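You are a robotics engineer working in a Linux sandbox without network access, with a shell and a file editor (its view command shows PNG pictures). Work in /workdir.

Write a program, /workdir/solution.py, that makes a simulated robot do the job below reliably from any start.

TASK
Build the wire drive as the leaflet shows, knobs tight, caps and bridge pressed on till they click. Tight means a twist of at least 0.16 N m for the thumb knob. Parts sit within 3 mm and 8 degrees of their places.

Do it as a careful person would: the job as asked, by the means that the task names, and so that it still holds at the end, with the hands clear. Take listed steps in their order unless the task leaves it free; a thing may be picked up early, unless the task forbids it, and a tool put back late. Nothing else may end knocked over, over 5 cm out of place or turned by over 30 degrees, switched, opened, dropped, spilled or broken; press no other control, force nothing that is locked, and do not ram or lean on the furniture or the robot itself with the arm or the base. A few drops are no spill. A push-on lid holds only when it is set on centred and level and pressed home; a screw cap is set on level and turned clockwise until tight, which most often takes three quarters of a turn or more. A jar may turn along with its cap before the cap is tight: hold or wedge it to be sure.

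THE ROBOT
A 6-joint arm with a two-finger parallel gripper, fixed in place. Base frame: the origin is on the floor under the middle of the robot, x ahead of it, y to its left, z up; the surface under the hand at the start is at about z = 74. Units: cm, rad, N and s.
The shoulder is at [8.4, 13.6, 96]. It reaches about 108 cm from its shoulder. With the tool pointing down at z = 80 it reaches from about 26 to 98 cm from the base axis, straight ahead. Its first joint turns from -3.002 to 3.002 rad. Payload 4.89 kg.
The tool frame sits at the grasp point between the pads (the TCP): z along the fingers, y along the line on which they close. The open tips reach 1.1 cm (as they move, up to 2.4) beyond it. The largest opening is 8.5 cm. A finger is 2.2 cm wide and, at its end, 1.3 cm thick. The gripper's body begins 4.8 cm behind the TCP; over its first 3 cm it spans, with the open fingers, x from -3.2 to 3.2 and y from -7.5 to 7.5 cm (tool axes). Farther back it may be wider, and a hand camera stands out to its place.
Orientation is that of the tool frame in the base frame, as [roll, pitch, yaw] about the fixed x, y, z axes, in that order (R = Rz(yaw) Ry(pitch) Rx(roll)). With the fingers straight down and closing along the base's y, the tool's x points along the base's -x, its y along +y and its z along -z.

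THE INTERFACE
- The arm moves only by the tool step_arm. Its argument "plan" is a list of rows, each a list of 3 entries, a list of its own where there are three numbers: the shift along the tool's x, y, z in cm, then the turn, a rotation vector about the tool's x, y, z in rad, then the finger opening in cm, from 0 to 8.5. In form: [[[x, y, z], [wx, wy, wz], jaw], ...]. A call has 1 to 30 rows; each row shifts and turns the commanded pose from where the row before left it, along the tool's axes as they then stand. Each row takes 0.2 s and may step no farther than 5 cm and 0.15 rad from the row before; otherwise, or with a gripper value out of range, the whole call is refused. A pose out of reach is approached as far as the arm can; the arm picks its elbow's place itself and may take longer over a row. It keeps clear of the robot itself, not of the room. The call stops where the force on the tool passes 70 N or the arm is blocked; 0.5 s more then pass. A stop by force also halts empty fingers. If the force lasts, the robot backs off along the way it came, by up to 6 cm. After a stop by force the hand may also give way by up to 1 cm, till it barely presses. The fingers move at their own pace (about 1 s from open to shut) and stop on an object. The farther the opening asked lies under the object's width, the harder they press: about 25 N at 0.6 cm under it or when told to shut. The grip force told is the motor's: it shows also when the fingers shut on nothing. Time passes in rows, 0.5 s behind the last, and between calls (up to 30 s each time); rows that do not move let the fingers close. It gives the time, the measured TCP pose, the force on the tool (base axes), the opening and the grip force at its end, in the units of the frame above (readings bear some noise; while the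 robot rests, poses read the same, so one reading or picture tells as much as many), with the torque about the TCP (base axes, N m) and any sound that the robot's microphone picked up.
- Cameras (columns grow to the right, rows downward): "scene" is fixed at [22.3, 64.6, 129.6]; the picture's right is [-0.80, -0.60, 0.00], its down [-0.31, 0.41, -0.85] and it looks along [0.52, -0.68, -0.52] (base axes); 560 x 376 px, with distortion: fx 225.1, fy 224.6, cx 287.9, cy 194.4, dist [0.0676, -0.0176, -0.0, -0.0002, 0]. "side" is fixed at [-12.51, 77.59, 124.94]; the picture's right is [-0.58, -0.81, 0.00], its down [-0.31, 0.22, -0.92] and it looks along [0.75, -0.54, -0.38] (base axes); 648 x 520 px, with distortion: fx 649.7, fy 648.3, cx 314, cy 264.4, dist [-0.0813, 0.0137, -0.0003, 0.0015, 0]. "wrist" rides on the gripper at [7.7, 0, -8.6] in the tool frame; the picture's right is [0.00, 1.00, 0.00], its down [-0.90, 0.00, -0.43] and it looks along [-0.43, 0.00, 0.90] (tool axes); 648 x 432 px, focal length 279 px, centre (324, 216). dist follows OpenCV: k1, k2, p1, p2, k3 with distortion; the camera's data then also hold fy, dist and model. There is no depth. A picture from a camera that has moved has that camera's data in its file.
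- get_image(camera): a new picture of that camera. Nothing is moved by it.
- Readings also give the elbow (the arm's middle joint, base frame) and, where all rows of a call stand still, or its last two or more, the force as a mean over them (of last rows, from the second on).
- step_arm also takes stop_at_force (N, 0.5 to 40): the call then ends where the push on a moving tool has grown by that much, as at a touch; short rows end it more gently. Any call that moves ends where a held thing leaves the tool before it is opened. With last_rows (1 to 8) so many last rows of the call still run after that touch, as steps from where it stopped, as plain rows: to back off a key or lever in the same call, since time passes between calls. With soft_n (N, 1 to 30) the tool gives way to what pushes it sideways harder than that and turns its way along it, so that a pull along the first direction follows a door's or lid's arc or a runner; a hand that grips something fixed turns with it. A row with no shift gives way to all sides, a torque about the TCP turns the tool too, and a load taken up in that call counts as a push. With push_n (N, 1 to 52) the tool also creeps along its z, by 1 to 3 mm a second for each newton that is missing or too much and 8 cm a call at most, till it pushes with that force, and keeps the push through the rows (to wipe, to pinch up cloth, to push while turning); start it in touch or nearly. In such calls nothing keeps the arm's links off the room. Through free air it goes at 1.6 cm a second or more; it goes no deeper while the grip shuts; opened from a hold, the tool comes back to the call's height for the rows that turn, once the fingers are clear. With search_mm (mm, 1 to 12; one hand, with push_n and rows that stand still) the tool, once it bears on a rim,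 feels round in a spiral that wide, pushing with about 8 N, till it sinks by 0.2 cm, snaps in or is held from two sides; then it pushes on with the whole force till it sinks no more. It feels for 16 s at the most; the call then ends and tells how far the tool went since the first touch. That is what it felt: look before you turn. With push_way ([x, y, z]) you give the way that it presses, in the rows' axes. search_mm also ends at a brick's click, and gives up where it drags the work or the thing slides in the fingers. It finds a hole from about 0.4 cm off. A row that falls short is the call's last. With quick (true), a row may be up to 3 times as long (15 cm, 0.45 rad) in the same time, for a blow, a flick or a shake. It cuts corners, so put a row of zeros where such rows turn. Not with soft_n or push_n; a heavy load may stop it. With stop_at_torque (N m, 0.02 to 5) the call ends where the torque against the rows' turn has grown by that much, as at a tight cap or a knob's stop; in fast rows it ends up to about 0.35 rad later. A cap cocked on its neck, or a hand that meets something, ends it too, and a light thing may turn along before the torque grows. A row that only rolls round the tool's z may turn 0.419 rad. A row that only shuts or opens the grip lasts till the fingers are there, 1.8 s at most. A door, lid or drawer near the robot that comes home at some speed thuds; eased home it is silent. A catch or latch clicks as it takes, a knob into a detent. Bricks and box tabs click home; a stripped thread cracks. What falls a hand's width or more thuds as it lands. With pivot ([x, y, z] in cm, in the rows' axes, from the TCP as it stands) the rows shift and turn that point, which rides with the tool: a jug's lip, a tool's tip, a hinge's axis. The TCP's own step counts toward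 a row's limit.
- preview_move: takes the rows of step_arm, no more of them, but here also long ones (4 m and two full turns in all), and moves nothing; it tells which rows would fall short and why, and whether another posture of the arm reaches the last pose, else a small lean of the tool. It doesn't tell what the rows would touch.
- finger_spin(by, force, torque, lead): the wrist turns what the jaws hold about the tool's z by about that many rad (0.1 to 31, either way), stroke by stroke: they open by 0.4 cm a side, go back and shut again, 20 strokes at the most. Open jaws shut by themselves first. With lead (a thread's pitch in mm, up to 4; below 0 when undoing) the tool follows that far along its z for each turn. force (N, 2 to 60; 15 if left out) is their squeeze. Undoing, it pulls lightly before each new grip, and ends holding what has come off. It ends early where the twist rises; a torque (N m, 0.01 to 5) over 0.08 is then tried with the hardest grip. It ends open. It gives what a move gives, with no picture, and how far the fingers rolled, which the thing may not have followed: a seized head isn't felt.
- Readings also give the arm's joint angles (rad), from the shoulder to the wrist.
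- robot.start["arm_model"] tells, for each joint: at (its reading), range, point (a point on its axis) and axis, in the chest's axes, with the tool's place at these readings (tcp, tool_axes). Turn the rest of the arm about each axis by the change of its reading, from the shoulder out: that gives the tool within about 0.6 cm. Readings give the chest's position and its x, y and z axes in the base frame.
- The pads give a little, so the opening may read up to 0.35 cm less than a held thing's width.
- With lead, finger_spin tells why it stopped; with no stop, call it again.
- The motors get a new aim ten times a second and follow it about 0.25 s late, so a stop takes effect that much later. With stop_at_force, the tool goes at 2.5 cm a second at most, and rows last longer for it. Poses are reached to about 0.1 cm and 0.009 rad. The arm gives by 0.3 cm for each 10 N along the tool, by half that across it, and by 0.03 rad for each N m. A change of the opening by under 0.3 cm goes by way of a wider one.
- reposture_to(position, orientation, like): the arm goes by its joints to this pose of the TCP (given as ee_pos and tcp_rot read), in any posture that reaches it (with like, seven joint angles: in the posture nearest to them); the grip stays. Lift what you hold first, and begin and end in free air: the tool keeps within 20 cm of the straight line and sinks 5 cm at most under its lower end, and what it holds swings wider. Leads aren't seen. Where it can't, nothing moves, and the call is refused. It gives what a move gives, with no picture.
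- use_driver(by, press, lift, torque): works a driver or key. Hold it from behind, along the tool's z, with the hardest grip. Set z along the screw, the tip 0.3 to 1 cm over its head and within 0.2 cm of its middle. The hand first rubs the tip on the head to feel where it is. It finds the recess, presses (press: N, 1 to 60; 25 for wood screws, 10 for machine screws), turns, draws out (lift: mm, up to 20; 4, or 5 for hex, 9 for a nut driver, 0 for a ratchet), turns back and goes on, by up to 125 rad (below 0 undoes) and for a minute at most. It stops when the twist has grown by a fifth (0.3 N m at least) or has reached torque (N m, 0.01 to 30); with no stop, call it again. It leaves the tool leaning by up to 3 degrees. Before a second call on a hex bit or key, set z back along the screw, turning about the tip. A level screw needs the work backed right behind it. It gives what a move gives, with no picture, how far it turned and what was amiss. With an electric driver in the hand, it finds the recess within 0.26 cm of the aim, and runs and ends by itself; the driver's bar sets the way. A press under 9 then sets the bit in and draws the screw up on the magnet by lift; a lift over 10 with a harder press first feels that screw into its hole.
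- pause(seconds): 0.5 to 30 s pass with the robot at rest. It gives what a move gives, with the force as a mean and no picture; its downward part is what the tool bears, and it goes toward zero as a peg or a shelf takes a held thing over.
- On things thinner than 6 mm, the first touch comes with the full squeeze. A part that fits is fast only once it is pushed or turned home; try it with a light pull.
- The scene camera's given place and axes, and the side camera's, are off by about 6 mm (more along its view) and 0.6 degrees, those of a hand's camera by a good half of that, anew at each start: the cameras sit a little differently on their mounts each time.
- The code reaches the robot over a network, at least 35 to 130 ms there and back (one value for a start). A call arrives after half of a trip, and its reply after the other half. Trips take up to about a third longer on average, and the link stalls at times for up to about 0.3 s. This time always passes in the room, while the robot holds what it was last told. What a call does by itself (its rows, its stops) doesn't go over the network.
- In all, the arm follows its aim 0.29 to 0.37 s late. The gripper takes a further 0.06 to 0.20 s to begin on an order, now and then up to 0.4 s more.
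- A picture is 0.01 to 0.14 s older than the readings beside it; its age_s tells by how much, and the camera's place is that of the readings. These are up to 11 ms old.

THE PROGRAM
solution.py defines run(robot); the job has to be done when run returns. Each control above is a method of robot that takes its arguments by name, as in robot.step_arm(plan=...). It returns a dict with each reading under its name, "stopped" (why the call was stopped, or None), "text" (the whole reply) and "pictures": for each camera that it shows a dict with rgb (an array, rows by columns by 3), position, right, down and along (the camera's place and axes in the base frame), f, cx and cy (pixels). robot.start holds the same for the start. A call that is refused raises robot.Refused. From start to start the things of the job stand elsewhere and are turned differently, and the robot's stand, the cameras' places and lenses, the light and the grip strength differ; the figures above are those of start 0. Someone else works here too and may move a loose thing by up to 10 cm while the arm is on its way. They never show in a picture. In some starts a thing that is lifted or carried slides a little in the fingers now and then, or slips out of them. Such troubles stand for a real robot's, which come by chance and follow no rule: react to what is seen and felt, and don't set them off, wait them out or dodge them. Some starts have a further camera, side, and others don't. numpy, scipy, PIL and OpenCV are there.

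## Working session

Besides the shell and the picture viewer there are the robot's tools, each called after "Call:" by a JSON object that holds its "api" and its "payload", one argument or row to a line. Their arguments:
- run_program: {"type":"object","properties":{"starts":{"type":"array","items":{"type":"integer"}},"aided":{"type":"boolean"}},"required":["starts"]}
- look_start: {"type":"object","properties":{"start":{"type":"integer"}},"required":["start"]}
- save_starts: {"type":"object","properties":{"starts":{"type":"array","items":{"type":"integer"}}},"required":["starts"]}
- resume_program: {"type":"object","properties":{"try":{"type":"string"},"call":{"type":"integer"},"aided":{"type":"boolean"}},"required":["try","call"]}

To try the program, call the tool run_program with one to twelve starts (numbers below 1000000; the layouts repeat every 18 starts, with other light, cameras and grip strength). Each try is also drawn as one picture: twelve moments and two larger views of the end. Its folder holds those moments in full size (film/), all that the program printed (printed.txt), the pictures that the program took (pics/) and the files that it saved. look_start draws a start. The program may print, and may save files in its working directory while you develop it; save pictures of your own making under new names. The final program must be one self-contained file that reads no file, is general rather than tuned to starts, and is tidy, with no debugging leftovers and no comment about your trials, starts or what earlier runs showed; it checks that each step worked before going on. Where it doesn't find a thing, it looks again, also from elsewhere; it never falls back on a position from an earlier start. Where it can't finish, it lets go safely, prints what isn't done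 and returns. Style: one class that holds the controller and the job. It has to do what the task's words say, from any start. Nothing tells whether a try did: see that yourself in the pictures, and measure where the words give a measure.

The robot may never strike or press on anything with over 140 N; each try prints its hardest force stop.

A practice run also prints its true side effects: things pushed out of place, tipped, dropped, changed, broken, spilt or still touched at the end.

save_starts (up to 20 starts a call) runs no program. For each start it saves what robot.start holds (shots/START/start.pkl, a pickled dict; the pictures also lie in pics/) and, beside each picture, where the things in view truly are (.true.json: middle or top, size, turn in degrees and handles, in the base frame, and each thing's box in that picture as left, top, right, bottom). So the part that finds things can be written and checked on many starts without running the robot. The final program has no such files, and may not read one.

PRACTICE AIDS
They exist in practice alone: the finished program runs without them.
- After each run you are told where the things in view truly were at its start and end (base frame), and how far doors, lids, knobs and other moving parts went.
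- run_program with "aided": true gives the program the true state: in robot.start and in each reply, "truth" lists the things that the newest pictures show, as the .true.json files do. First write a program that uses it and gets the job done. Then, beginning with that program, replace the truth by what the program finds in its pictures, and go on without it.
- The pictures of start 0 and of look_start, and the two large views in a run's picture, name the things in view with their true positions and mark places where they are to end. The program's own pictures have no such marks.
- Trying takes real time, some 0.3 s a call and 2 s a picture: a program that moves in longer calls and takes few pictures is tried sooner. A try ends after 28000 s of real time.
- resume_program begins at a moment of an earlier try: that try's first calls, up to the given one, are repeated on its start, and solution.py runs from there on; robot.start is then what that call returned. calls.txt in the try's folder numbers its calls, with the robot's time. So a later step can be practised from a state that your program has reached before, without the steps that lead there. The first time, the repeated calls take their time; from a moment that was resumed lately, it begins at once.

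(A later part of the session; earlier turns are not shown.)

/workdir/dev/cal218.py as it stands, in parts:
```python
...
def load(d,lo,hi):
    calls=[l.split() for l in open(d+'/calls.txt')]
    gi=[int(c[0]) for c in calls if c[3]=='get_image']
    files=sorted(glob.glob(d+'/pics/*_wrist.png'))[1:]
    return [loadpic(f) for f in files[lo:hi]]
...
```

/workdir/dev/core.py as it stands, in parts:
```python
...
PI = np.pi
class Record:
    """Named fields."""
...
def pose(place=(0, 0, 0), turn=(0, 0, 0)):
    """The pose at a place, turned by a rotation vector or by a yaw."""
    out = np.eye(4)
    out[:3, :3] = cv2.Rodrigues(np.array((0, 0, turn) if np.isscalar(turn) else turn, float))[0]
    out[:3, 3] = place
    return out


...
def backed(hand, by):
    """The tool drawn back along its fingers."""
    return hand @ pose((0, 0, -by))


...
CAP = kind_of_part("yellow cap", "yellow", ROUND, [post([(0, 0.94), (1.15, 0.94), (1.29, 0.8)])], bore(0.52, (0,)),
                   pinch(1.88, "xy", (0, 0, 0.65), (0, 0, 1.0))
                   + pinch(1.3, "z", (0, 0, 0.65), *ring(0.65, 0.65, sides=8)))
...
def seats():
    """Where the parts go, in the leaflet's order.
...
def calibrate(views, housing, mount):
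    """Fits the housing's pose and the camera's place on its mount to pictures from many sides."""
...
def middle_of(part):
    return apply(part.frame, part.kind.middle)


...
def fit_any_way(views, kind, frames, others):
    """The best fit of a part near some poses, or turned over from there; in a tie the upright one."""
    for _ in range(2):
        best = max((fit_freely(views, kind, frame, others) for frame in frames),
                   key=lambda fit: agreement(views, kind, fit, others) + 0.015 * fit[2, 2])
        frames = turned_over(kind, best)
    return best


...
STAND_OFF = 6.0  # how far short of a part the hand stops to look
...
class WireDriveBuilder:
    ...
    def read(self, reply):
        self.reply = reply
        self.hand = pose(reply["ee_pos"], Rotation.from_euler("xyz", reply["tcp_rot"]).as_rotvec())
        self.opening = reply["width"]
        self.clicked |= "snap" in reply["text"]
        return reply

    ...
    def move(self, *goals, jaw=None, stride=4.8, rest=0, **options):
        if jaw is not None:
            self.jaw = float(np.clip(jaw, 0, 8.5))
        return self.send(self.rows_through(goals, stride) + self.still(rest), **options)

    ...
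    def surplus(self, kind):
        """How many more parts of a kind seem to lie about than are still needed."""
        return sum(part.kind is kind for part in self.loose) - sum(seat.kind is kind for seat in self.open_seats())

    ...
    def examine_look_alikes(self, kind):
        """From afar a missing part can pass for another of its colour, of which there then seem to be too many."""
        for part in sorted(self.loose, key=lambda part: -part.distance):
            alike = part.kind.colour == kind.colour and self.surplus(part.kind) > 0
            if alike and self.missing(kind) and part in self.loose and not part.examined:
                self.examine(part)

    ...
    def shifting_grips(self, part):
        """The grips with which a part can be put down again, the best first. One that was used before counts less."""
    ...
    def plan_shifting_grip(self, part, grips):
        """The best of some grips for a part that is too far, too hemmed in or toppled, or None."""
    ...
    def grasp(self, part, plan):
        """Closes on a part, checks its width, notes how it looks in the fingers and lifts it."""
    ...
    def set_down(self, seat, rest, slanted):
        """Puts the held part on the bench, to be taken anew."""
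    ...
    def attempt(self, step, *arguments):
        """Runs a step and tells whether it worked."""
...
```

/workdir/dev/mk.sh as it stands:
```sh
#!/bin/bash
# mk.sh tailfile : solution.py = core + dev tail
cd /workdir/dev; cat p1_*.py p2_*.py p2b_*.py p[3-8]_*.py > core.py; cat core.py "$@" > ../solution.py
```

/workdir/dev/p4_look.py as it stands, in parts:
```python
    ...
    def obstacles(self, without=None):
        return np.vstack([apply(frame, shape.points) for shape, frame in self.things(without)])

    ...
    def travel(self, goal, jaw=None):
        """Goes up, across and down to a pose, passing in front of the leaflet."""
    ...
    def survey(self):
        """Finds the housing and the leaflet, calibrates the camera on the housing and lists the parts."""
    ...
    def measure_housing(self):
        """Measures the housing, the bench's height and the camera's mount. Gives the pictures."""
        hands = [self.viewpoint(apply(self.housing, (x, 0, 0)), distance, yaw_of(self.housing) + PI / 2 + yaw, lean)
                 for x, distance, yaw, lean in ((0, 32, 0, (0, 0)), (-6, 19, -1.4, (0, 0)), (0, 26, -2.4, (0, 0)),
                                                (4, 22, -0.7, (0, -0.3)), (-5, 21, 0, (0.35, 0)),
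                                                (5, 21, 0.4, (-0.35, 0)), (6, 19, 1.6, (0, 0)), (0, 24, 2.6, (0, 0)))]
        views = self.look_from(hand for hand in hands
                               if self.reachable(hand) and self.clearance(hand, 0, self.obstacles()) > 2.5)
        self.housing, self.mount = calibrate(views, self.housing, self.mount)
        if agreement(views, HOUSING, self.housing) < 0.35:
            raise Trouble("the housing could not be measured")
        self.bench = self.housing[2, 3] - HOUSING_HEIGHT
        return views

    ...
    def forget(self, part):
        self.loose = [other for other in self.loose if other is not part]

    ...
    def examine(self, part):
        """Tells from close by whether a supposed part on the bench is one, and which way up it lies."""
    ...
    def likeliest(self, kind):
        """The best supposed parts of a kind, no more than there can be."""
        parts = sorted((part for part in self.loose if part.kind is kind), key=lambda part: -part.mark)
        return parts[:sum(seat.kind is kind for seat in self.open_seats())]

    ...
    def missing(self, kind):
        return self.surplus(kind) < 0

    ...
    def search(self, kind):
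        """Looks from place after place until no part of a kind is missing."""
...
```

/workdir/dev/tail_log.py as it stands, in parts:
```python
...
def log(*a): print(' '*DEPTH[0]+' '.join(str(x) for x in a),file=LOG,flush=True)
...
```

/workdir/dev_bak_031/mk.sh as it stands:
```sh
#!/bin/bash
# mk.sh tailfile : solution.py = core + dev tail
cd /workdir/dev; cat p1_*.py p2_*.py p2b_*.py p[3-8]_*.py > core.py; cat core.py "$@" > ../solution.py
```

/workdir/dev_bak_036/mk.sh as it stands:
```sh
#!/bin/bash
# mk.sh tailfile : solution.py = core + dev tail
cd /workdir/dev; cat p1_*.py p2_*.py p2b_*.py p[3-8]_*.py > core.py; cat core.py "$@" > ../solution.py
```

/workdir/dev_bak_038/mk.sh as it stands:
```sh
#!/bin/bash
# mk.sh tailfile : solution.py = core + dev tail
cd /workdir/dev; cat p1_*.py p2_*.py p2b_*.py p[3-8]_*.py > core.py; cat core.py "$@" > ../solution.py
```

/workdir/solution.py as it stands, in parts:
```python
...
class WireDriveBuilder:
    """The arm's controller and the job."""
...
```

```bash
cd /workdir && python3 - <<'E'
f='/workdir/dev/p4_look.py'; s=open(f).read()
old='''        self.housing, self.mount = calibrate(views, self.housing, self.mount)
'''
assert s.count(old)==1
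open(f,'w').write(s.replace(old,'''        for _ in range(2):
            self.housing, self.mount = calibrate(views, self.housing, self.mount)
'''))
E
cat > dev/tail_cap.py <<'E'

def step(b,seat):
    while seat not in b.mounted and seat.tries<5:
        seat.tries+=1
        if not b.attempt(b.mount_part,seat): b.attempt(b.recover,seat)
def MAIN(b):
    b.survey()
    for i in (7,10): step(b,b.seats[i])
    seat=b.seats[12]; b.cur=seat
    if b.missing(CAP): b.attempt(b.search,CAP)
    b.seats=[x for x in b.seats if x is not b.seats[13]]
    twin=min((p for p in b.loose if p.kind is CAP),key=lambda p:min(12,KDTree(b.obstacles(p)).query(middle_of(p))[0])-0.2*np.linalg.norm(middle_of(p)-(65,15,74)))
    study=b.study
    def blind(views):
        study(views); b.loose=[p for p in b.loose if not(p.kind is CAP and np.linalg.norm(middle_of(p)-middle_of(twin))<2)]
    b.forget(twin); b.study=blind
    flip=pose((0,0,0.645),(PI,0,0))@pose((0,0,-0.645)); best=b.best_rest
    def worst(part,grip):
        r=best(Record(kind=part.kind,frame=part.frame@flip),grip)
        if r: r.rest,r.slanted=r.rest@flip,r.slanted@flip
        return r
    b.best_rest=worst; b.upset.append(CAP)
    def cap():
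        if b.missing(CAP): b.search(CAP)
        return b.likeliest(CAP)[0]
    for _ in range(8):
        try:
            b.examine(cap()); part=cap()
            if part.frame[2,2]<-0.99: break
            plan=b.plan_shifting_grip(part,b.shifting_grips(part))
            b.travel(backed(part.frame@plan.turn@plan.grip,STAND_OFF),jaw=plan.opening)
            b.grasp(part,plan); b.set_down(seat,plan.rest,plan.slanted)
        except Trouble as e: log('harness',e); b.move(backed(b.aim,4),stride=1)
    del b.best_rest
    log('SET UP',[(t['centre'],t['tilt']) for t in b.robot.truth if t['name']==CAP.name])
    part.frame=part.frame@flip; part.examined=False; b.upset=[]; b.used_grips=[]
    step(b,seat)
E
bash dev/mk.sh tail_log.py tail_cap.py
```

```text
(no output)
```

Call:
{"api": "run_program", "payload": {
  "starts": [218,212,216],
  "aided": true
}}

```text
start 218: the program ran to its end; ended at 688 s after 276 calls; force stops 0; side effects: none; picture: runs/042_start218/film.png
truly, at the start (base frame, cm): inlet guide middle [49.9, 43.8, 75.3], turned 174.0 degrees; middle guide middle [72.0, -18.3, 75.3], turned 119.0 degrees; outlet guide middle [83.5, 19.9, 75.3], turned -104.0 degrees; drive roll middle [76.1, 64.9, 74.6], turned -108.0 degrees; left red arm middle [69.0, 43.9, 75.7], turned 140.0 degrees; pressure roll middle [76.4, 33.0, 74.6], turned -30.0 degrees; tensioner middle [92.0, 46.6, 74.9], turned -74.0 degrees; drive roll middle [59.4, 4.9, 74.6], turned -20.0 degrees; right red arm middle [78.0, -0.6, 75.7], turned -100.0 degrees; pressure roll middle [58.9, -5.4, 74.6], turned 11.0 degrees; tensioner middle [55.0, -15.8, 74.9], turned -43.0 degrees; thumb knob middle [83.5, 57.1, 75.0], turned 14.0 degrees; yellow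 cap middle [76.9, 47.4, 74.6], turned 158.0 degrees; thumb knob middle [77.4, 7.9, 75.0], turned 68.0 degrees; yellow cap middle [63.2, -31.5, 74.6], turned -116.0 degrees; green bridge middle [47.9, 52.8, 74.8], turned 95.0 degrees
truly, at the end (base frame, cm): inlet guide middle [49.9, 43.8, 75.3], turned 174.0 degrees; middle guide middle [72.0, -18.3, 75.3], turned 119.0 degrees; outlet guide middle [83.5, 19.9, 75.3], turned -104.0 degrees; drive roll middle [76.1, 64.9, 74.6], turned -108.0 degrees; left red arm middle [69.3, 25.0, 78.7], turned -90.0 degrees; pressure roll middle [68.8, 24.5, 78.6], turned -45.0 degrees; tensioner middle [92.0, 46.6, 74.9], turned -74.0 degrees; drive roll middle [59.4, 4.9, 74.6], turned -20.0 degrees; right red arm middle [78.0, -0.6, 75.7], turned -100.0 degrees; pressure roll middle [58.9, -5.4, 74.6], turned 11.0 degrees; tensioner middle [55.0, -15.8, 74.9], turned -43.0 degrees; thumb knob middle [83.5, 57.1, 75.0], turned 14.0 degrees; yellow cap middle [76.9, 47.4, 74.6], turned 158.0 degrees; thumb knob middle [77.4, 7.9, 75.0], turned 68.0 degrees; yellow cap middle [68.8, 24.5, 79.9], turned -119.0 degrees; green bridge middle [47.9, 52.8, 74.8], turned 95.0 degrees
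the yellow cap did not go onto its seat

start 212: the program ran to its end; ended at 658 s after 267 calls; force stops 0; side effects: none; picture: runs/042_start212/film.png
truly, at the start (base frame, cm): inlet guide middle [59.5, 42.2, 75.3], turned 99.0 degrees; middle guide middle [76.1, -16.8, 75.3], turned 29.0 degrees; outlet guide middle [54.5, -34.5, 75.3], turned 23.0 degrees; drive roll middle [48.7, 51.2, 74.6], turned -139.0 degrees; left red arm middle [73.0, 25.0, 75.7], turned -171.0 degrees; pressure roll middle [53.1, 20.3, 74.6], turned -45.0 degrees; tensioner middle [66.4, 57.6, 74.9], turned -10.0 degrees; drive roll middle [46.2, -15.7, 74.6], turned -167.0 degrees; right red arm middle [55.3, -21.3, 75.7], turned 114.0 degrees; pressure roll middle [73.2, -30.7, 74.6], turned -110.0 degrees; tensioner middle [52.6, 5.1, 74.9], turned -12.0 degrees; thumb knob middle [42.9, 28.9, 75.0], turned -36.0 degrees; yellow cap middle [67.6, 33.3, 74.6], turned -37.0 degrees; thumb knob middle [62.8, -13.9, 75.0], turned 1.0 degrees; yellow cap middle [74.8, 6.2, 74.6], turned 141.0 degrees; green bridge middle [87.7, 45.7, 74.8], turned 64.0 degrees
truly, at the end (base frame, cm): inlet guide middle [59.5, 42.2, 75.3], turned 99.0 degrees; middle guide middle [76.1, -16.8, 75.3], turned 29.0 degrees; outlet guide middle [54.5, -34.5, 75.3], turned 23.0 degrees; drive roll middle [48.7, 51.2, 74.6], turned -139.0 degrees; left red arm middle [64.3, 20.0, 78.7], turned -90.0 degrees; pressure roll middle [63.8, 19.5, 78.6], turned -106.0 degrees; tensioner middle [66.4, 57.6, 74.9], turned -10.0 degrees; drive roll middle [46.2, -15.7, 74.6], turned -167.0 degrees; right red arm middle [55.3, -21.3, 75.7], turned 114.0 degrees; pressure roll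 middle [73.2, -30.7, 74.6], turned -110.0 degrees; tensioner middle [52.6, 5.1, 74.9], turned -12.0 degrees; thumb knob middle [42.9, 28.9, 75.0], turned -36.0 degrees; yellow cap middle [67.6, 33.3, 74.6], turned -37.0 degrees; thumb knob middle [62.8, -13.9, 75.0], turned 1.0 degrees; yellow cap middle [63.8, 19.5, 79.9], turned -94.0 degrees; green bridge middle [87.7, 45.7, 74.8], turned 64.0 degrees
the yellow cap did not go onto its seat

start 216: the program ran to its end; ended at 601 s after 237 calls; force stops 0; side effects: none; picture: runs/042_start216/film.png
truly, at the start (base frame, cm): inlet guide middle [74.4, 53.7, 75.3], turned -41.0 degrees; middle guide middle [63.3, 2.7, 75.3], turned -35.0 degrees; outlet guide middle [74.5, 19.0, 75.3], turned 164.0 degrees; drive roll middle [44.7, 41.6, 74.6], turned -28.0 degrees; left red arm middle [73.4, 30.6, 75.7], turned 8.0 degrees; pressure roll middle [63.2, 52.4, 74.6], turned -133.0 degrees; tensioner middle [58.0, 45.1, 74.9], turned 90.0 degrees; drive roll middle [47.5, -12.1, 74.6], turned 169.0 degrees; right red arm middle [49.1, 25.4, 75.7], turned 57.0 degrees; pressure roll middle [76.8, -6.3, 74.6], turned 83.0 degrees; tensioner middle [70.7, -20.9, 74.9], turned 161.0 degrees; thumb knob middle [85.1, 47.3, 75.0], turned -97.0 degrees; yellow cap middle [60.6, 37.6, 74.6], turned -60.0 degrees; thumb knob middle [56.3, -7.5, 75.0], turned 23.0 degrees; yellow cap middle [58.6, -2.8, 74.6], turned -95.0 degrees; green bridge middle [78.2, 43.1, 74.8], turned -159.0 degrees
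truly, at the end (base frame, cm): inlet guide middle [74.4, 53.7, 75.3], turned -41.0 degrees; middle guide middle [63.3, 2.7, 75.3], turned -35.0 degrees; outlet guide middle [74.5, 19.0, 75.3], turned 164.0 degrees; drive roll middle [44.7, 41.6, 74.6], turned -28.0 degrees; left red arm middle [64.3, 25.0, 78.7], turned -90.0 degrees; pressure roll middle [63.8, 24.5, 78.6], turned -159.0 degrees; tensioner middle [58.0, 45.1, 74.9], turned 90.0 degrees; drive roll middle [47.5, -12.1, 74.6], turned 169.0 degrees; right red arm middle [49.1, 25.4, 75.7], turned 57.0 degrees; pressure roll middle [76.8, -6.3, 74.6], turned 83.0 degrees; tensioner middle [70.7, -20.9, 74.9], turned 161.0 degrees; thumb knob middle [85.1, 47.3, 75.0], turned -97.0 degrees; yellow cap middle [60.6, 37.6, 74.6], turned -60.0 degrees; thumb knob middle [56.3, -7.5, 75.0], turned 23.0 degrees; yellow cap middle [63.8, 24.5, 79.9], turned -132.0 degrees; green bridge middle [78.2, 43.1, 74.8], turned -159.0 degrees
the yellow cap was not between the fingers
```

```bash
cd /workdir && cp /tmp/solution_038.py solution.py && for s in 212 218 216; do echo "=== $s"; d=$(ls -d runs/*_start$s | tail -1); grep "^housing" $d/log.txt; sed -n '/SET UP/,$p' $d/log.txt | grep -v "^ *\. \|study\|ease_down\|inspect" | cut -c1-190 | head -40; done
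```

```text
=== 212
housing [61.79 15.   76.96] [-0.46 -0.07  0.32] clarity 0.77
SET UP [([67.6, 33.3, 74.6], 0), ([73.6, -2.5, 74.6], 180)]
# 145 [<yellow cap -4.5>] t 332.6 cpu 85
  grasp t 347.5 <yellow cap [73.7 -2.5 74.8] up1.0 m2.03> {opening=3.28 mark=2.35 width=1.88} lean 0.01  w 1.88 43.8 TRUE[ 0.14  0.06 -0.09] yaw0 tilt179
  hold 154 True [0.87 0.85] [0. 0. 0.] [ 0.  0. -0.] TRUE[ 0.18 -0.   -0.08] yaw0 tilt179
  lower False [-0.15 -0.26  0.83] [0.0, -0.2, 2.6] yaw 0
  hold 164 True [0.89 0.93] [0. 0. 0.] [-0.  0.  0.] TRUE[ 0.18  0.01 -0.04] yaw0 tilt179
  lower False [ 0.32 -0.04  0.83] [1.1, 0.3, 1.8] yaw -1
  hold 172 True [0.85 0.85] [0. 0. 0.] [0. 0. 0.] TRUE[ 0.13 -0.06 -0.02] yaw0 tilt180
  lower False [-0.09 -0.21  0.83] [1.4, -0.1, 2.0] yaw -1
  !! 181 insert the yellow cap did not go onto its seat [63.62 19.54 83.81] t 431.1 None
recover 181 [<yellow cap -4.5>]
 set_down up [0. 0. 1.]
# 194 [<yellow cap -4.5>] t 456.8 cpu 89
  examine 194 [<yellow cap [76.  22.  74.8] up1.0 m2.00>]
  examined [('<yellow cap [76.  22.1 74.4] up-1.0 m1.99>', array([-0.,  0., -1.]), 'TRUE[-0.03  0.   -0.01] yaw0 tilt180')]
  grasp t 506.6 <yellow cap [76.1 22.1 74.4] up-1.0 m1.99> {mark=8.76 width=1.88 opening=3.28} lean 0.97 ('pinch', array([0., 1., 0.]), array([ 0.7, -0. ,  0.1])) w 1.88 44.0 TRUE[ 0.09  0.0
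  set_down up [-1.  0.  0.]
  examine 215 [<yellow cap [76.  24.  74.9] up0.0 m2.00>]
  examined [('<yellow cap [75.7 24.2 74.9] up0.0 m1.76>', array([ 0.7 , -0.72,  0.01]), 'TRUE[-0.07  0.    0.04] yaw0 tilt90')]
  grasp t 572.8 <yellow cap [75.7 24.2 74.9] up0.0 m1.76> {mark=9.93 width=1.88 opening=3.28} lean 0.48 ('pinch', array([0.7, 0.7, 0. ]), array([-0.1,  0.1,  0.9])) w 1.85 43.4 TRUE[-0.06 -0
  set_down up [-0.  0.  1.]
  examine 234 [<yellow cap [76.  24.  74.8] up1.0 m2.00>]
  examined [('<yellow cap [76.  24.2 74.8] up1.0 m1.85>', array([0., 0., 1.]), 'TRUE[-0.01  0.05 -0.01] yaw0 tilt0')]
  grasp t 630.1 <yellow cap [76.  24.2 74.8] up1.0 m1.85> {opening=3.28 mark=2.34 width=1.88} lean 0.01  w 1.88 43.1 TRUE[ 0.03  0.04 -0.09] yaw0 tilt0
  hold 252 True [0.77 0.73] [-0.  0. -0.] [0. 0. 0.] TRUE[ 0.05  0.03 -0.11] yaw0 tilt0
  lower True [ 0.03  0.02 -0.03] [-0.1, -0.2, 0.5] yaw -3
END 3 t 658.3 cpu 150
=== 218
housing [66.8  19.97 76.97] [-0.19 -0.08 -0.21] clarity 0.75
SET UP [([76.9, 47.4, 74.6], 0), ([61.6, -28.1, 74.6], 180)]
# 149 [<yellow cap -4.5>] t 343.0 cpu 79
  grasp t 359.7 <yellow cap [ 61.8 -28.2  74.8] up1.0 m1.95> {opening=3.28 mark=2.34 width=1.88} lean 0.01  w 1.8 20.7 TRUE[ 0.15 -0.06 -0.08] yaw0 tilt180
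  hold 159 True [0.89 0.91] [-0.  0. -0.] [-0.  0.  0.] TRUE[ 0.15 -0.02 -0.07] yaw0 tilt180
  lower False [ 0.05 -0.48  0.77] [-0.5, 0.2, 1.8] yaw -1
  hold 171 True [0.95 0.95] [ 0. -0.  0.] [-0.  0.  0.] TRUE[ 0.22 -0.07 -0.07] yaw0 tilt179
  lower False [-0.04 -0.3   0.79] [0.8, 0.8, 1.9] yaw 1
  hold 181 True [0.91 0.91] [ 0. -0.  0.] [-0.  0. -0.] TRUE[ 0.19  0.   -0.11] yaw0 tilt179
  lower False [-0.21 -0.22  0.78] [-0.1, 0.4, 1.4] yaw 2
  !! 189 insert the yellow cap did not go onto its seat [68.44 24.65 83.85] t 449.7 None
recover 189 [<yellow cap -4.5>]
 set_down up [0. 0. 1.]
# 202 [<yellow cap -4.5>] t 475.6 cpu 84
  examine 202 [<yellow cap [80.  30.  74.8] up1.0 m2.00>]
  examined [('<yellow cap [80.  29.9 74.4] up-1.0 m2.04>', array([-0.,  0., -1.]), 'TRUE[-0.07  0.04 -0.02] yaw0 tilt180')]
  grasp t 533.0 <yellow cap [79.9 29.8 74.4] up-1.0 m2.04> {mark=7.79 width=1.88 opening=3.28} lean 0.8 ('pinch', array([0., 1., 0.]), array([ 0.8, -0. ,  0.2])) w 1.86 21.0 TRUE[0.13 0.06 0
  set_down up [-1.  0.  0.]
  examine 225 [<yellow cap [80.  32.  74.9] up0.0 m2.00>]
  examined [('<yellow cap [79.8 32.  74.9] up0.0 m1.97>', array([-0.99, -0.11,  0.02]), 'TRUE[-0.06  0.06  0.  ] yaw0 tilt90')]
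  grasp t 602.2 <yellow cap [79.8 32.1 74.9] up0.0 m1.97> {mark=9.52 width=1.88 opening=3.28} lean 0.33 ('pinch', array([-0., -1.,  0.]), array([0.1, 0. , 1. ])) w 1.9 22.1 TRUE[-0.09  0.03 
  set_down up [-0. -0.  1.]
  examine 245 [<yellow cap [80.  32.  74.8] up1.0 m2.00>]
  examined [('<yellow cap [80.  32.1 74.8] up1.0 m1.87>', array([0., 0., 1.]), 'TRUE[-0.02 -0.   -0.02] yaw0 tilt0')]
  grasp t 661.6 <yellow cap [80.  32.1 74.8] up1.0 m1.87> {opening=3.28 mark=2.34 width=1.88} lean 0.01  w 1.88 21.6 TRUE[ 0.03  0.02 -0.08] yaw0 tilt0
  hold 263 True [0.74 0.77] [0. 0. 0.] [0. 0. 0.] TRUE[ 0.01 -0.   -0.01] yaw0 tilt0
  lower True [-0.01 -0.   -0.  ] [-0.5, -0.4, -0.1] yaw -1
END 3 t 687.9 cpu 152
=== 216
housing [61.74 19.97 76.93] [ 0.34 -0.09  0.38] clarity 0.73
SET UP [([60.6, 37.6, 74.6], 0), ([65.3, -8.1, 74.6], 180)]
# 148 [<yellow cap -4.5>] t 361.0 cpu 79
   !! 155 grasp the yellow cap was not between the fingers [65.38 -8.13 76.76] t 375.4 None
recover 155 [<yellow cap -4.5>]
# 156 [<yellow cap -4.5>] t 377.2 cpu 81
  search 156 [yellow cap]
   examine 162 [<yellow cap [ 70.1 -11.5  74.4] up-1.0 m1.89>]
   examined [('<yellow cap [ 70.1 -11.5  74.4] up-1.0 m1.96>', array([-0.,  0., -1.]), 'TRUE[0.08 0.02 0.02] yaw0 tilt180')]
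  grasp t 459.4 <yellow cap [ 70.1 -11.6  74.4] up-1.0 m1.96> {mark=8.67 width=1.88 opening=3.28} lean 0.96 ('pinch', array([0., 1., 0.]), array([ 0.7, -0. ,  0.1])) w 1.89 33.8 TRUE[0.16 0.
  set_down up [-1.  0.  0.]
  examine 187 [<yellow cap [ 66.  -10.   74.9] up0.0 m2.00>]
  examined [('<yellow cap [66.  -9.5 74.9] up0.1 m1.76>', array([0.97, 0.25, 0.06]), 'TRUE[-0.01 -0.03  0.01] yaw0 tilt87')]
  grasp t 520.1 <yellow cap [66.  -9.6 74.9] up0.1 m1.76> {mark=9.83 width=1.88 opening=3.28} lean 0.48 ('pinch', array([-0.3,  1. ,  0. ]), array([-0.1, -0. ,  0.9])) w 1.89 33.1 TRUE[-0.1 
  set_down up [-0.  0.  1.]
  examine 207 [<yellow cap [ 66.  -10.   74.7] up1.0 m2.00>]
  examined [('<yellow cap [ 65.9 -10.   74.7] up1.0 m1.78>', array([0., 0., 1.]), 'TRUE[-0.01 -0.01  0.02] yaw0 tilt0')]
  grasp t 571.1 <yellow cap [ 65.9 -10.   74.7] up1.0 m1.78> {opening=3.28 mark=2.34 width=1.88} lean 0.0  w 1.89 33.5 TRUE[-0.07  0.01 -0.12] yaw0 tilt0
  hold 224 True [0.85 0.84] [ 0. -0.  0.] [-0. -0.  0.] TRUE[-0.03 -0.06 -0.11] yaw0 tilt0
  lower True [-0.07  0.01 -0.01] [-0.4, -0.2, 0.7] yaw 2
END 3 t 600.5 cpu 124
```

```bash
cd /workdir && bash dev/mk.sh /dev/null && diff /tmp/solution_038.py solution.py | grep -c '^[<>]'; awk 'length>120' solution.py | wc -l; python3 -m pyflakes solution.py 2>/dev/null; grep -n "open(\|pickle\|truth\|import " solution.py; md5sum solution.py; cp solution.py /tmp/solution_043.py; python3 - <<'E'
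import pickle, numpy as np, solution as G
class Rb: start=pickle.load(open('shots/0/start.pkl','rb'))
b=G.WireDriveBuilder(Rb)
def part(kind,distance,true=None): return G.Record(kind=kind,distance=distance,examined=False,true=true or kind)
b.loose=[part(G.PRESSURE_ROLL,25),part(G.PRESSURE_ROLL,51),part(G.PRESSURE_ROLL,42,G.DRIVE_ROLL),part(G.DRIVE_ROLL,27),part(G.KNOB,60),part(G.CAP,60)]
def examine(p):
    print('examine',p.kind.name,p.distance); b.forget(p); q=part(p.true,20); q.examined=True; b.loose.append(q)
b.examine=examine
print(b.missing(G.DRIVE_ROLL)); b.examine_look_alikes(G.DRIVE_ROLL); print(b.missing(G.DRIVE_ROLL),b.surplus(G.PRESSURE_ROLL))
E
rm -rf __pycache__
```

```text
21
0
8:from functools import lru_cache
9:from itertools import islice, product
11:import cv2
12:import numpy as np
13:from scipy.spatial import ConvexHull, KDTree
14:from scipy.spatial.transform import Rotation
bef31be7af76db1c0c9cfed57faf05a9  solution.py
True
examine pressure roll 51
examine pressure roll 42
False 0
```

Call:
{"api": "run_program", "payload": {
  "starts": [220,221,222,223,224,225,226,227,228,229],
  "aided": false
}}

```text
start 220: the program ran to its end; ended at 1287 s after 516 calls; force stops 0; side effects: none; picture: runs/043_start220/film.png
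truly, at the start (base frame, cm): inlet guide middle [41.5, 23.4, 75.3], turned 123.0 degrees; middle guide middle [69.8, 6.4, 75.3], turned 54.0 degrees; outlet guide middle [72.5, -32.8, 75.3], turned -5.0 degrees; drive roll middle [46.9, 40.2, 74.6], turned 169.0 degrees; left red arm middle [66.8, 17.6, 75.7], turned -110.0 degrees; pressure roll middle [62.2, 38.7, 74.6], turned 179.0 degrees; tensioner middle [43.2, 65.5, 74.9], turned 90.0 degrees; drive roll middle [56.1, -16.0, 74.6], turned -76.0 degrees; right red arm middle [79.3, -22.8, 75.7], turned -64.0 degrees; pressure roll middle [69.5, -9.5, 74.6], turned 80.0 degrees; tensioner middle [56.1, -30.3, 74.9], turned 169.0 degrees; thumb knob middle [49.9, 14.1, 75.0], turned -108.0 degrees; yellow cap middle [51.7, 37.6, 74.6], turned 95.0 degrees; thumb knob middle [61.8, -13.1, 75.0], turned 159.0 degrees; yellow cap middle [47.0, 3.4, 74.6], turned -166.0 degrees; green bridge middle [64.8, 30.8, 74.8], turned -75.0 degrees
truly, at the end (base frame, cm): inlet guide middle [56.7, 19.9, 78.3], turned -89.0 degrees; middle guide middle [56.7, 10.0, 78.3], turned 90.0 degrees; outlet guide middle [56.7, 0.1, 78.3], turned 90.0 degrees; drive roll middle [54.7, 14.5, 78.6], turned 150.0 degrees; left red arm middle [59.2, 15.0, 78.7], turned -90.0 degrees; pressure roll middle [58.7, 14.5, 78.6], turned 161.0 degrees; tensioner middle [59.3, 18.7, 79.6], turned -90.0 degrees; drive roll middle [54.7, 5.5, 78.6], turned -90.0 degrees; right red arm middle [59.3, 5.0, 78.7], turned -90.0 degrees; pressure roll middle [58.8, 5.5, 78.6], turned 13.0 degrees; tensioner middle [59.3, 1.4, 79.6], turned -90.0 degrees; thumb knob middle [54.7, 5.5, 80.2], turned -126.0 degrees; yellow cap middle [58.7,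 14.5, 79.9], turned 75.0 degrees; thumb knob middle [54.6, 14.5, 80.2], turned 44.0 degrees; yellow cap middle [58.8, 5.5, 79.9], turned -175.0 degrees; green bridge middle [59.5, 10.0, 79.7], turned -90.0 degrees
The wire drive is built.

start 221: the program ran to its end; ended at 1556 s after 577 calls; force stops 0; side effects: none; picture: runs/043_start221/film.png
truly, at the start (base frame, cm): inlet guide middle [77.6, 49.5, 75.3], turned 178.0 degrees; middle guide middle [64.0, 7.4, 75.3], turned 52.0 degrees; outlet guide middle [70.2, 16.8, 75.3], turned 115.0 degrees; drive roll middle [63.1, 54.9, 74.6], turned 158.0 degrees; left red arm middle [68.1, 77.3, 75.7], turned 152.0 degrees; pressure roll middle [57.0, 77.2, 74.6], turned 108.0 degrees; tensioner middle [59.5, 66.2, 74.9], turned 44.0 degrees; drive roll middle [54.2, 32.0, 74.6], turned -79.0 degrees; right red arm middle [72.8, 5.5, 75.7], turned -36.0 degrees; pressure roll middle [49.7, 16.9, 74.6], turned -64.0 degrees; tensioner middle [52.2, 2.4, 74.9], turned -146.0 degrees; thumb knob middle [78.0, 67.4, 75.0], turned -73.0 degrees; thumb knob middle [51.7, 24.5, 75.0], turned -163.0 degrees; yellow cap middle [49.4, -13.5, 74.6], turned -24.0 degrees; green bridge middle [73.0, 37.1, 74.8], turned 104.0 degrees
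truly, at the end (base frame, cm): inlet guide middle [61.7, 34.9, 78.3], turned -90.0 degrees; middle guide middle [61.7, 25.0, 78.3], turned 90.0 degrees; outlet guide middle [61.7, 15.1, 78.3], turned 90.0 degrees; drive roll middle [59.6, 29.5, 78.6], turned 91.0 degrees; left red arm middle [64.1, 30.0, 78.7], turned -89.0 degrees; pressure roll middle [63.8, 20.5, 78.6], turned 166.0 degrees; tensioner middle [64.3, 33.5, 79.6], turned -91.0 degrees; drive roll middle [59.6, 20.5, 78.6], turned 30.0 degrees; right red arm middle [64.2, 20.0, 78.7], turned -90.0 degrees; pressure roll middle [63.7, 29.5, 78.6], turned -64.0 degrees; tensioner middle [64.3, 16.4, 79.6], turned -90.0 degrees; thumb knob middle [59.7, 20.5, 80.2], turned -118.0 degrees; yellow cap middle [63.8, 20.5, 79.9], turned 154.0 degrees; thumb knob middle [59.7, 29.5, 80.2], turned 41.0 degrees; yellow cap middle [63.7, 29.5, 79.9], turned 16.0 degrees; green bridge middle [64.5, 25.0, 79.7], turned 90.0 degrees
the drive roll was not where the fingers came down
The wire drive is built.

start 222: the program ran to its end; ended at 1486 s after 538 calls; force stops 0; side effects: none; picture: runs/043_start222/film.png
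truly, at the start (base frame, cm): inlet guide middle [65.2, 27.6, 75.3], turned -122.0 degrees; middle guide middle [82.6, 7.9, 75.3], turned 151.0 degrees; outlet guide middle [69.3, -27.5, 75.3], turned 26.0 degrees; drive roll middle [73.8, 30.3, 74.6], turned -74.0 degrees; left red arm middle [54.5, 22.7, 75.7], turned -153.0 degrees; pressure roll middle [60.2, 46.3, 74.6], turned 97.0 degrees; tensioner middle [76.6, 39.8, 74.9], turned -106.0 degrees; drive roll middle [87.0, -23.7, 74.6], turned -126.0 degrees; right red arm middle [58.7, -3.5, 75.7], turned 91.0 degrees; pressure roll middle [66.7, -14.1, 74.6], turned 97.0 degrees; tensioner middle [50.4, -39.5, 74.9], turned 2.0 degrees; thumb knob middle [59.7, 52.2, 75.0], turned 156.0 degrees; yellow cap middle [72.6, 24.7, 74.6], turned 71.0 degrees; thumb knob middle [57.5, -31.2, 75.0], turned 96.0 degrees; yellow cap middle [73.8, -21.2, 74.6], turned -150.0 degrees; green bridge middle [53.3, 5.3, 74.8], turned 5.0 degrees
truly, at the end (base frame, cm): inlet guide middle [66.7, 14.9, 78.3], turned -90.0 degrees; middle guide middle [66.7, 5.0, 78.3], turned 90.0 degrees; outlet guide middle [66.7, -4.9, 78.3], turned 90.0 degrees; drive roll middle [64.7, 9.5, 78.6], turned -30.0 degrees; left red arm middle [69.3, 10.0, 78.7], turned -90.0 degrees; pressure roll middle [68.7, 0.6, 78.6], turned -16.0 degrees; tensioner middle [69.3, 13.6, 79.6], turned -90.0 degrees; drive roll middle [64.7, 0.5, 78.6], turned -30.0 degrees; right red arm middle [69.1, 0.0, 78.7], turned -91.0 degrees; pressure roll middle [68.8, 9.5, 78.6], turned 130.0 degrees; tensioner middle [69.3, -3.6, 79.6], turned -90.0 degrees; thumb knob middle [64.6, 9.5, 80.2], turned -13.0 degrees; yellow cap middle [68.8, 9.5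, 79.9], turned 61.0 degrees; thumb knob middle [64.7, 0.5, 80.2], turned 0.0 degrees; yellow cap middle [68.7, 0.5, 79.9], turned 160.0 degrees; green bridge middle [69.5, 5.0, 79.7], turned -90.0 degrees
the drive roll slipped out of the fingers
the left red arm slipped out of the fingers
The wire drive is built.

start 223: the program ran to its end; ended at 1481 s after 549 calls; force stops 0; side effects: none; picture: runs/043_start223/film.png
truly, at the start (base frame, cm): inlet guide middle [68.1, 73.1, 75.3], turned 71.0 degrees; middle guide middle [76.1, 19.4, 75.3], turned 67.0 degrees; outlet guide middle [56.6, -5.2, 75.3], turned 156.0 degrees; drive roll middle [84.4, 50.5, 74.6], turned -176.0 degrees; left red arm middle [70.9, 56.9, 75.7], turned -77.0 degrees; pressure roll middle [74.0, 27.9, 74.6], turned -41.0 degrees; tensioner middle [61.3, 71.1, 74.9], turned 2.0 degrees; drive roll middle [44.1, -15.0, 74.6], turned 73.0 degrees; right red arm middle [79.2, -16.3, 75.7], turned 165.0 degrees; pressure roll middle [76.7, -1.3, 74.6], turned 31.0 degrees; tensioner middle [63.1, -27.8, 74.9], turned -17.0 degrees; thumb knob middle [69.3, 42.2, 75.0], turned 131.0 degrees; yellow cap middle [51.8, 54.0, 74.6], turned -41.0 degrees; thumb knob middle [70.1, 5.0, 75.0], turned -100.0 degrees; yellow cap middle [69.0, -7.1, 74.6], turned 53.0 degrees; green bridge middle [43.1, 61.7, 74.8], turned 131.0 degrees
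truly, at the end (base frame, cm): inlet guide middle [61.7, 24.9, 78.3], turned -90.0 degrees; middle guide middle [61.7, 15.0, 78.3], turned 90.0 degrees; outlet guide middle [61.7, 5.1, 78.3], turned 90.0 degrees; drive roll middle [59.7, 10.5, 78.6], turned -30.0 degrees; left red arm middle [64.3, 20.0, 78.7], turned -90.0 degrees; pressure roll middle [63.8, 19.5, 78.6], turned -45.0 degrees; tensioner middle [64.3, 23.6, 79.6], turned -90.0 degrees; drive roll middle [59.6, 19.5, 78.6], turned 91.0 degrees; right red arm middle [64.2, 10.0, 78.7], turned -91.0 degrees; pressure roll middle [63.7, 10.5, 78.6], turned -39.0 degrees; tensioner middle [64.3, 6.4, 79.6], turned -90.0 degrees; thumb knob middle [59.7, 19.5, 80.2], turned -36.0 degrees; yellow cap middle [63.8, 19.5, 79.9], turned -81.0 degrees; thumb knob middle [59.6, 10.5, 80.2], turned -119.0 degrees; yellow cap middle [63.7, 10.5, 79.9], turned -7.0 degrees; green bridge middle [64.5, 15.0, 79.7], turned 90.0 degrees
the drive roll was not between the fingers
The wire drive is built.

start 224: the program ran to its end; ended at 1414 s after 544 calls; force stops 0; side effects: none; picture: runs/043_start224/film.png
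truly, at the start (base frame, cm): inlet guide middle [71.6, 38.3, 75.3], turned 100.0 degrees; middle guide middle [70.6, -38.6, 75.3], turned 31.0 degrees; outlet guide middle [53.9, -19.2, 75.3], turned -67.0 degrees; drive roll middle [78.4, 15.5, 74.6], turned 141.0 degrees; left red arm middle [70.8, 47.4, 75.7], turned -162.0 degrees; pressure roll middle [49.3, 24.8, 74.6], turned 105.0 degrees; tensioner middle [80.0, 59.3, 74.9], turned 62.0 degrees; drive roll middle [60.9, -8.7, 74.6], turned 51.0 degrees; right red arm middle [76.8, -22.2, 75.7], turned -104.0 degrees; pressure roll middle [75.5, -8.2, 74.6], turned -150.0 degrees; tensioner middle [69.7, -22.6, 74.9], turned -164.0 degrees; thumb knob middle [50.8, 46.7, 75.0], turned -36.0 degrees; yellow cap middle [60.1, 21.9, 74.6], turned 171.0 degrees; thumb knob middle [90.8, -15.3, 75.0], turned 175.0 degrees; yellow cap middle [73.8, -0.3, 74.6], turned -164.0 degrees; green bridge middle [54.5, 3.4, 74.8], turned -124.0 degrees
truly, at the end (base frame, cm): inlet guide middle [66.7, 19.9, 78.3], turned -90.0 degrees; middle guide middle [66.7, 10.0, 78.3], turned 90.0 degrees; outlet guide middle [66.7, 0.1, 78.3], turned 90.0 degrees; drive roll middle [64.6, 14.5, 78.6], turned 149.0 degrees; left red arm middle [69.2, 15.0, 78.7], turned -90.0 degrees; pressure roll middle [68.8, 14.5, 78.6], turned 97.0 degrees; tensioner middle [69.3, 1.5, 79.6], turned -90.0 degrees; drive roll middle [64.6, 5.5, 78.6], turned 30.0 degrees; right red arm middle [69.2, 5.0, 78.7], turned -90.0 degrees; pressure roll middle [68.8, 5.6, 78.6], turned 154.0 degrees; tensioner middle [69.3, 18.6, 79.6], turned -90.0 degrees; thumb knob middle [64.7, 14.5, 80.2], turned -104.0 degrees; yellow cap middle [68.7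, 14.5, 79.9], turned 122.0 degrees; thumb knob middle [64.6, 5.5, 80.2], turned 79.0 degrees; yellow cap middle [68.8, 5.5, 79.9], turned -114.0 degrees; green bridge middle [69.5, 10.0, 79.7], turned -90.0 degrees
The wire drive is built.

start 225: the program ran to its end; ended at 1285 s after 476 calls; force stops 0; side effects: none; picture: runs/043_start225/film.png
truly, at the start (base frame, cm): inlet guide middle [74.8, 39.6, 75.3], turned 59.0 degrees; middle guide middle [78.5, -5.2, 75.3], turned -155.0 degrees; outlet guide middle [56.2, 9.8, 75.3], turned -165.0 degrees; drive roll middle [80.6, 6.5, 74.6], turned 179.0 degrees; left red arm middle [80.6, 58.5, 75.7], turned 37.0 degrees; pressure roll middle [80.9, 28.1, 74.6], turned -90.0 degrees; tensioner middle [55.7, 55.0, 74.9], turned -120.0 degrees; drive roll middle [89.0, -19.4, 74.6], turned 109.0 degrees; right red arm middle [59.7, -9.3, 75.7], turned 133.0 degrees; pressure roll middle [69.0, -19.5, 74.6], turned 9.0 degrees; tensioner middle [51.7, -31.1, 74.9], turned -133.0 degrees; thumb knob middle [65.0, 41.8, 75.0], turned -21.0 degrees; yellow cap middle [54.6, 35.5, 74.6], turned -6.0 degrees; thumb knob middle [67.5, -28.3, 75.0], turned 134.0 degrees; yellow cap middle [75.3, 1.5, 74.6], turned 177.0 degrees; green bridge middle [74.5, 20.4, 74.8], turned -61.0 degrees
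truly, at the end (base frame, cm): inlet guide middle [66.7, 24.9, 78.3], turned -90.0 degrees; middle guide middle [66.7, 15.0, 78.3], turned -91.0 degrees; outlet guide middle [66.7, 5.1, 78.3], turned 90.0 degrees; drive roll middle [64.7, 19.5, 78.6], turned 149.0 degrees; left red arm middle [69.2, 20.0, 78.7], turned -90.0 degrees; pressure roll middle [68.8, 19.5, 78.6], turned -99.0 degrees; tensioner middle [69.3, 23.6, 79.6], turned -90.0 degrees; drive roll middle [64.7, 10.5, 78.6], turned 90.0 degrees; right red arm middle [69.2, 10.0, 78.7], turned -90.0 degrees; pressure roll middle [68.8, 10.4, 78.6], turned -42.0 degrees; tensioner middle [69.3, 6.4, 79.6], turned -90.0 degrees; thumb knob middle [64.7, 19.5, 80.2], turned 174.0 degrees; yellow cap middle [68.8, 19.5, 79.9], turned -26.0 degrees; thumb knob middle [64.7, 10.5, 80.2], turned 28.0 degrees; yellow cap middle [68.8, 10.5, 79.9], turned -143.0 degrees; green bridge middle [69.5, 15.0, 79.7], turned -90.0 degrees
The wire drive is built.

start 226: the program ran to its end; ended at 1298 s after 488 calls; force stops 0; side effects: none; picture: runs/043_start226/film.png
truly, at the start (base frame, cm): inlet guide middle [57.9, 59.4, 75.3], turned -3.0 degrees; middle guide middle [54.7, 4.5, 75.3], turned 74.0 degrees; outlet guide middle [62.3, -38.3, 75.3], turned -169.0 degrees; drive roll middle [70.4, 12.4, 74.6], turned 107.0 degrees; left red arm middle [88.5, 48.1, 75.7], turned 77.0 degrees; pressure roll middle [45.5, 11.9, 74.6], turned 141.0 degrees; tensioner middle [58.0, 45.2, 74.9], turned 45.0 degrees; drive roll middle [71.5, 24.2, 74.6], turned 105.0 degrees; right red arm middle [77.4, -14.9, 75.7], turned 160.0 degrees; pressure roll middle [58.0, -11.6, 74.6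], turned 150.0 degrees; tensioner middle [49.0, -26.0, 74.9], turned -179.0 degrees; thumb knob middle [73.6, 32.0, 75.0], turned -141.0 degrees; yellow cap middle [55.6, 55.5, 74.6], turned -128.0 degrees; thumb knob middle [45.7, -15.1, 75.0], turned 43.0 degrees; yellow cap middle [64.2, -26.2, 74.6], turned -102.0 degrees; green bridge middle [69.0, 35.7, 74.8], turned 102.0 degrees
truly, at the end (base frame, cm): inlet guide middle [61.7, 19.9, 78.3], turned -89.0 degrees; middle guide middle [61.7, 10.0, 78.3], turned 90.0 degrees; outlet guide middle [61.7, 0.1, 78.3], turned 90.0 degrees; drive roll middle [59.6, 5.5, 78.6], turned 30.0 degrees; left red arm middle [64.2, 15.0, 78.7], turned -90.0 degrees; pressure roll middle [63.8, 14.5, 78.6], turned 151.0 degrees; tensioner middle [64.3, 18.6, 79.6], turned -90.0 degrees; drive roll middle [59.7, 14.5, 78.6], turned 148.0 degrees; right red arm middle [64.2, 5.0, 78.7], turned -90.0 degrees; pressure roll middle [63.7, 5.5, 78.6], turned 100.0 degrees; tensioner middle [64.3, 1.4, 79.6], turned -90.0 degrees; thumb knob middle [59.7, 14.5, 80.2], turned 62.0 degrees; yellow cap middle [63.8, 14.5, 79.9], turned -168.0 degrees; thumb knob middle [59.7, 5.5, 80.2], turned -64.0 degrees; yellow cap middle [63.7, 5.5, 79.9], turned -142.0 degrees; green bridge middle [64.5, 10.0, 79.7], turned 90.0 degrees
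The wire drive is built.

start 227: the program ran to its end; ended at 1581 s after 588 calls; force stops 0; side effects: none; picture: runs/043_start227/film.png
truly, at the start (base frame, cm): inlet guide middle [82.2, 35.0, 75.3], turned 88.0 degrees; middle guide middle [74.1, -6.9, 75.3], turned 113.0 degrees; outlet guide middle [76.2, -24.3, 75.3], turned 116.0 degrees; drive roll middle [65.8, 43.5, 74.6], turned -171.0 degrees; left red arm middle [45.5, 24.7, 75.7], turned 150.0 degrees; pressure roll middle [71.6, 44.5, 74.6], turned 88.0 degrees; tensioner middle [54.1, 37.6, 74.9], turned 120.0 degrees; drive roll middle [74.8, 21.0, 74.6], turned -27.0 degrees; right red arm middle [48.9, 2.3, 75.7], turned -51.0 degrees; pressure roll middle [85.3, -25.0, 74.6], turned 78.0 degrees; tensioner middle [60.4, -19.8, 74.9], turned 106.0 degrees; thumb knob middle [74.0, 71.0, 75.0], turned 89.0 degrees; yellow cap middle [70.6, 55.0, 74.6], turned 103.0 degrees; thumb knob middle [82.2, -2.1, 75.0], turned 25.0 degrees; yellow cap middle [80.8, 4.8, 74.6], turned 56.0 degrees; green bridge middle [53.9, 46.9, 74.8], turned 165.0 degrees
truly, at the end (base frame, cm): inlet guide middle [66.7, 24.9, 78.3], turned -90.0 degrees; middle guide middle [66.7, 15.0, 78.3], turned 90.0 degrees; outlet guide middle [66.7, 5.1, 78.3], turned 90.0 degrees; drive roll middle [64.6, 19.5, 78.6], turned 93.0 degrees; left red arm middle [69.1, 20.0, 78.7], turned -89.0 degrees; pressure roll middle [68.7, 19.5, 78.6], turned 0.0 degrees; tensioner middle [69.3, 6.5, 79.6], turned -90.0 degrees; drive roll middle [64.6, 10.5, 78.6], turned -91.0 degrees; right red arm middle [69.2, 10.0, 78.7], turned -90.0 degrees; pressure roll middle [68.8, 10.5, 78.6], turned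 138.0 degrees; tensioner middle [69.3, 23.5, 79.6], turned -90.0 degrees; thumb knob middle [64.7, 10.5, 80.2], turned 46.0 degrees; yellow cap middle [68.8, 10.5, 79.9], turned -7.0 degrees; thumb knob middle [64.7, 19.5, 80.2], turned -105.0 degrees; yellow cap middle [68.7, 19.5, 79.9], turned 65.0 degrees; green bridge middle [69.5, 15.0, 79.7], turned 90.0 degrees
the pressure roll slipped out of the fingers
the tensioner slipped out of the fingers
The wire drive is built.

start 228: the program ran to its end; ended at 1246 s after 473 calls; force stops 0; side effects: none; picture: runs/043_start228/film.png
truly, at the start (base frame, cm): inlet guide middle [92.2, 27.9, 75.3], turned 78.0 degrees; middle guide middle [85.3, -29.8, 75.3], turned 107.0 degrees; outlet guide middle [74.8, -11.6, 75.3], turned -117.0 degrees; drive roll middle [68.0, 18.0, 74.6], turned 17.0 degrees; left red arm middle [61.3, 21.7, 75.7], turned -86.0 degrees; pressure roll middle [94.4, 57.1, 74.6], turned 5.0 degrees; tensioner middle [58.6, 53.7, 74.9], turned -136.0 degrees; drive roll middle [64.5, -15.2, 74.6], turned 81.0 degrees; right red arm middle [89.2, 3.2, 75.7], turned 117.0 degrees; pressure roll middle [65.9, -25.9, 74.6], turned 59.0 degrees; tensioner middle [75.7, -27.9, 74.9], turned -40.0 degrees; thumb knob middle [85.5, 26.8, 75.0], turned -179.0 degrees; yellow cap middle [94.1, 43.6, 74.6], turned 108.0 degrees; thumb knob middle [87.6, -17.8, 75.0], turned -180.0 degrees; yellow cap middle [86.3, -8.6, 74.6], turned -12.0 degrees; green bridge middle [84.3, 42.7, 74.8], turned -73.0 degrees
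truly, at the end (base frame, cm): inlet guide middle [76.7, 24.9, 78.3], turned -90.0 degrees; middle guide middle [76.7, 15.0, 78.3], turned 90.0 degrees; outlet guide middle [76.7, 5.1, 78.3], turned 90.0 degrees; drive roll middle [74.6, 19.5, 78.6], turned 90.0 degrees; left red arm middle [79.1, 20.0, 78.7], turned -89.0 degrees; pressure roll middle [78.8, 10.5, 78.6], turned -24.0 degrees; tensioner middle [79.3, 23.6, 79.6], turned -90.0 degrees; drive roll middle [74.6, 10.5, 78.6], turned 90.0 degrees; right red arm middle [79.3, 10.0, 78.7], turned -90.0 degrees; pressure roll middle [78.7, 19.5, 78.6], turned 97.0 degrees; tensioner middle [79.3, 6.4, 79.6], turned -91.0 degrees; thumb knob middle [74.7, 19.5, 80.2], turned 148.0 degrees; yellow cap middle [78.8, 10.5, 79.9], turned 158.0 degrees; thumb knob middle [74.7, 10.5, 80.2], turned 58.0 degrees; yellow cap middle [78.7, 19.5, 79.9], turned 8.0 degrees; green bridge middle [79.5, 15.0, 79.7], turned -90.0 degrees
The wire drive is built.

start 229: the program ran to its end; ended at 1283 s after 465 calls; force stops 0; side effects: none; picture: runs/043_start229/film.png
truly, at the start (base frame, cm): inlet guide middle [45.3, 28.0, 75.3], turned 65.0 degrees; middle guide middle [57.0, 5.1, 75.3], turned 51.0 degrees; outlet guide middle [45.4, 1.4, 75.3], turned 118.0 degrees; drive roll middle [72.3, 34.8, 74.6], turned -111.0 degrees; left red arm middle [63.2, 50.3, 75.7], turned -39.0 degrees; pressure roll middle [67.2, 60.3, 74.6], turned -143.0 degrees; tensioner middle [66.8, 73.4, 74.9], turned 98.0 degrees; drive roll middle [66.0, -20.8, 74.6], turned 74.0 degrees; right red arm middle [90.8, 6.1, 75.7], turned 16.0 degrees; pressure roll middle [78.5, -15.4, 74.6], turned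 -25.0 degrees; tensioner middle [45.6, -15.5, 74.9], turned 160.0 degrees; thumb knob middle [77.6, 60.3, 75.0], turned -11.0 degrees; yellow cap middle [55.0, 40.0, 74.6], turned 97.0 degrees; thumb knob middle [51.0, 11.3, 75.0], turned 89.0 degrees; yellow cap middle [60.9, -2.0, 74.6], turned -131.0 degrees; green bridge middle [48.4, 55.2, 74.8], turned 54.0 degrees
truly, at the end (base frame, cm): inlet guide middle [61.7, 34.9, 78.3], turned -90.0 degrees; middle guide middle [61.7, 25.0, 78.3], turned 90.0 degrees; outlet guide middle [61.7, 15.1, 78.3], turned 90.0 degrees; drive roll middle [59.7, 29.5, 78.6], turned -148.0 degrees; left red arm middle [64.2, 30.0, 78.7], turned -90.0 degrees; pressure roll middle [63.8, 29.5, 78.6], turned -173.0 degrees; tensioner middle [64.3, 16.3, 79.6], turned -90.0 degrees; drive roll middle [59.7, 20.5, 78.6], turned 91.0 degrees; right red arm middle [64.3, 20.0, 78.7], turned -90.0 degrees; pressure roll middle [63.8, 20.5, 78.6], turned -90.0 degrees; tensioner middle [64.3, 33.5, 79.6], turned -90.0 degrees; thumb knob middle [59.7, 20.5, 80.2], turned -21.0 degrees; yellow cap middle [63.7, 29.5, 79.9], turned 67.0 degrees; thumb knob middle [59.7, 29.5, 80.2], turned -50.0 degrees; yellow cap middle [63.8, 20.5, 79.9], turned 169.0 degrees; green bridge middle [64.5, 25.0, 79.7], turned -90.0 degrees
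The wire drive is built.
```

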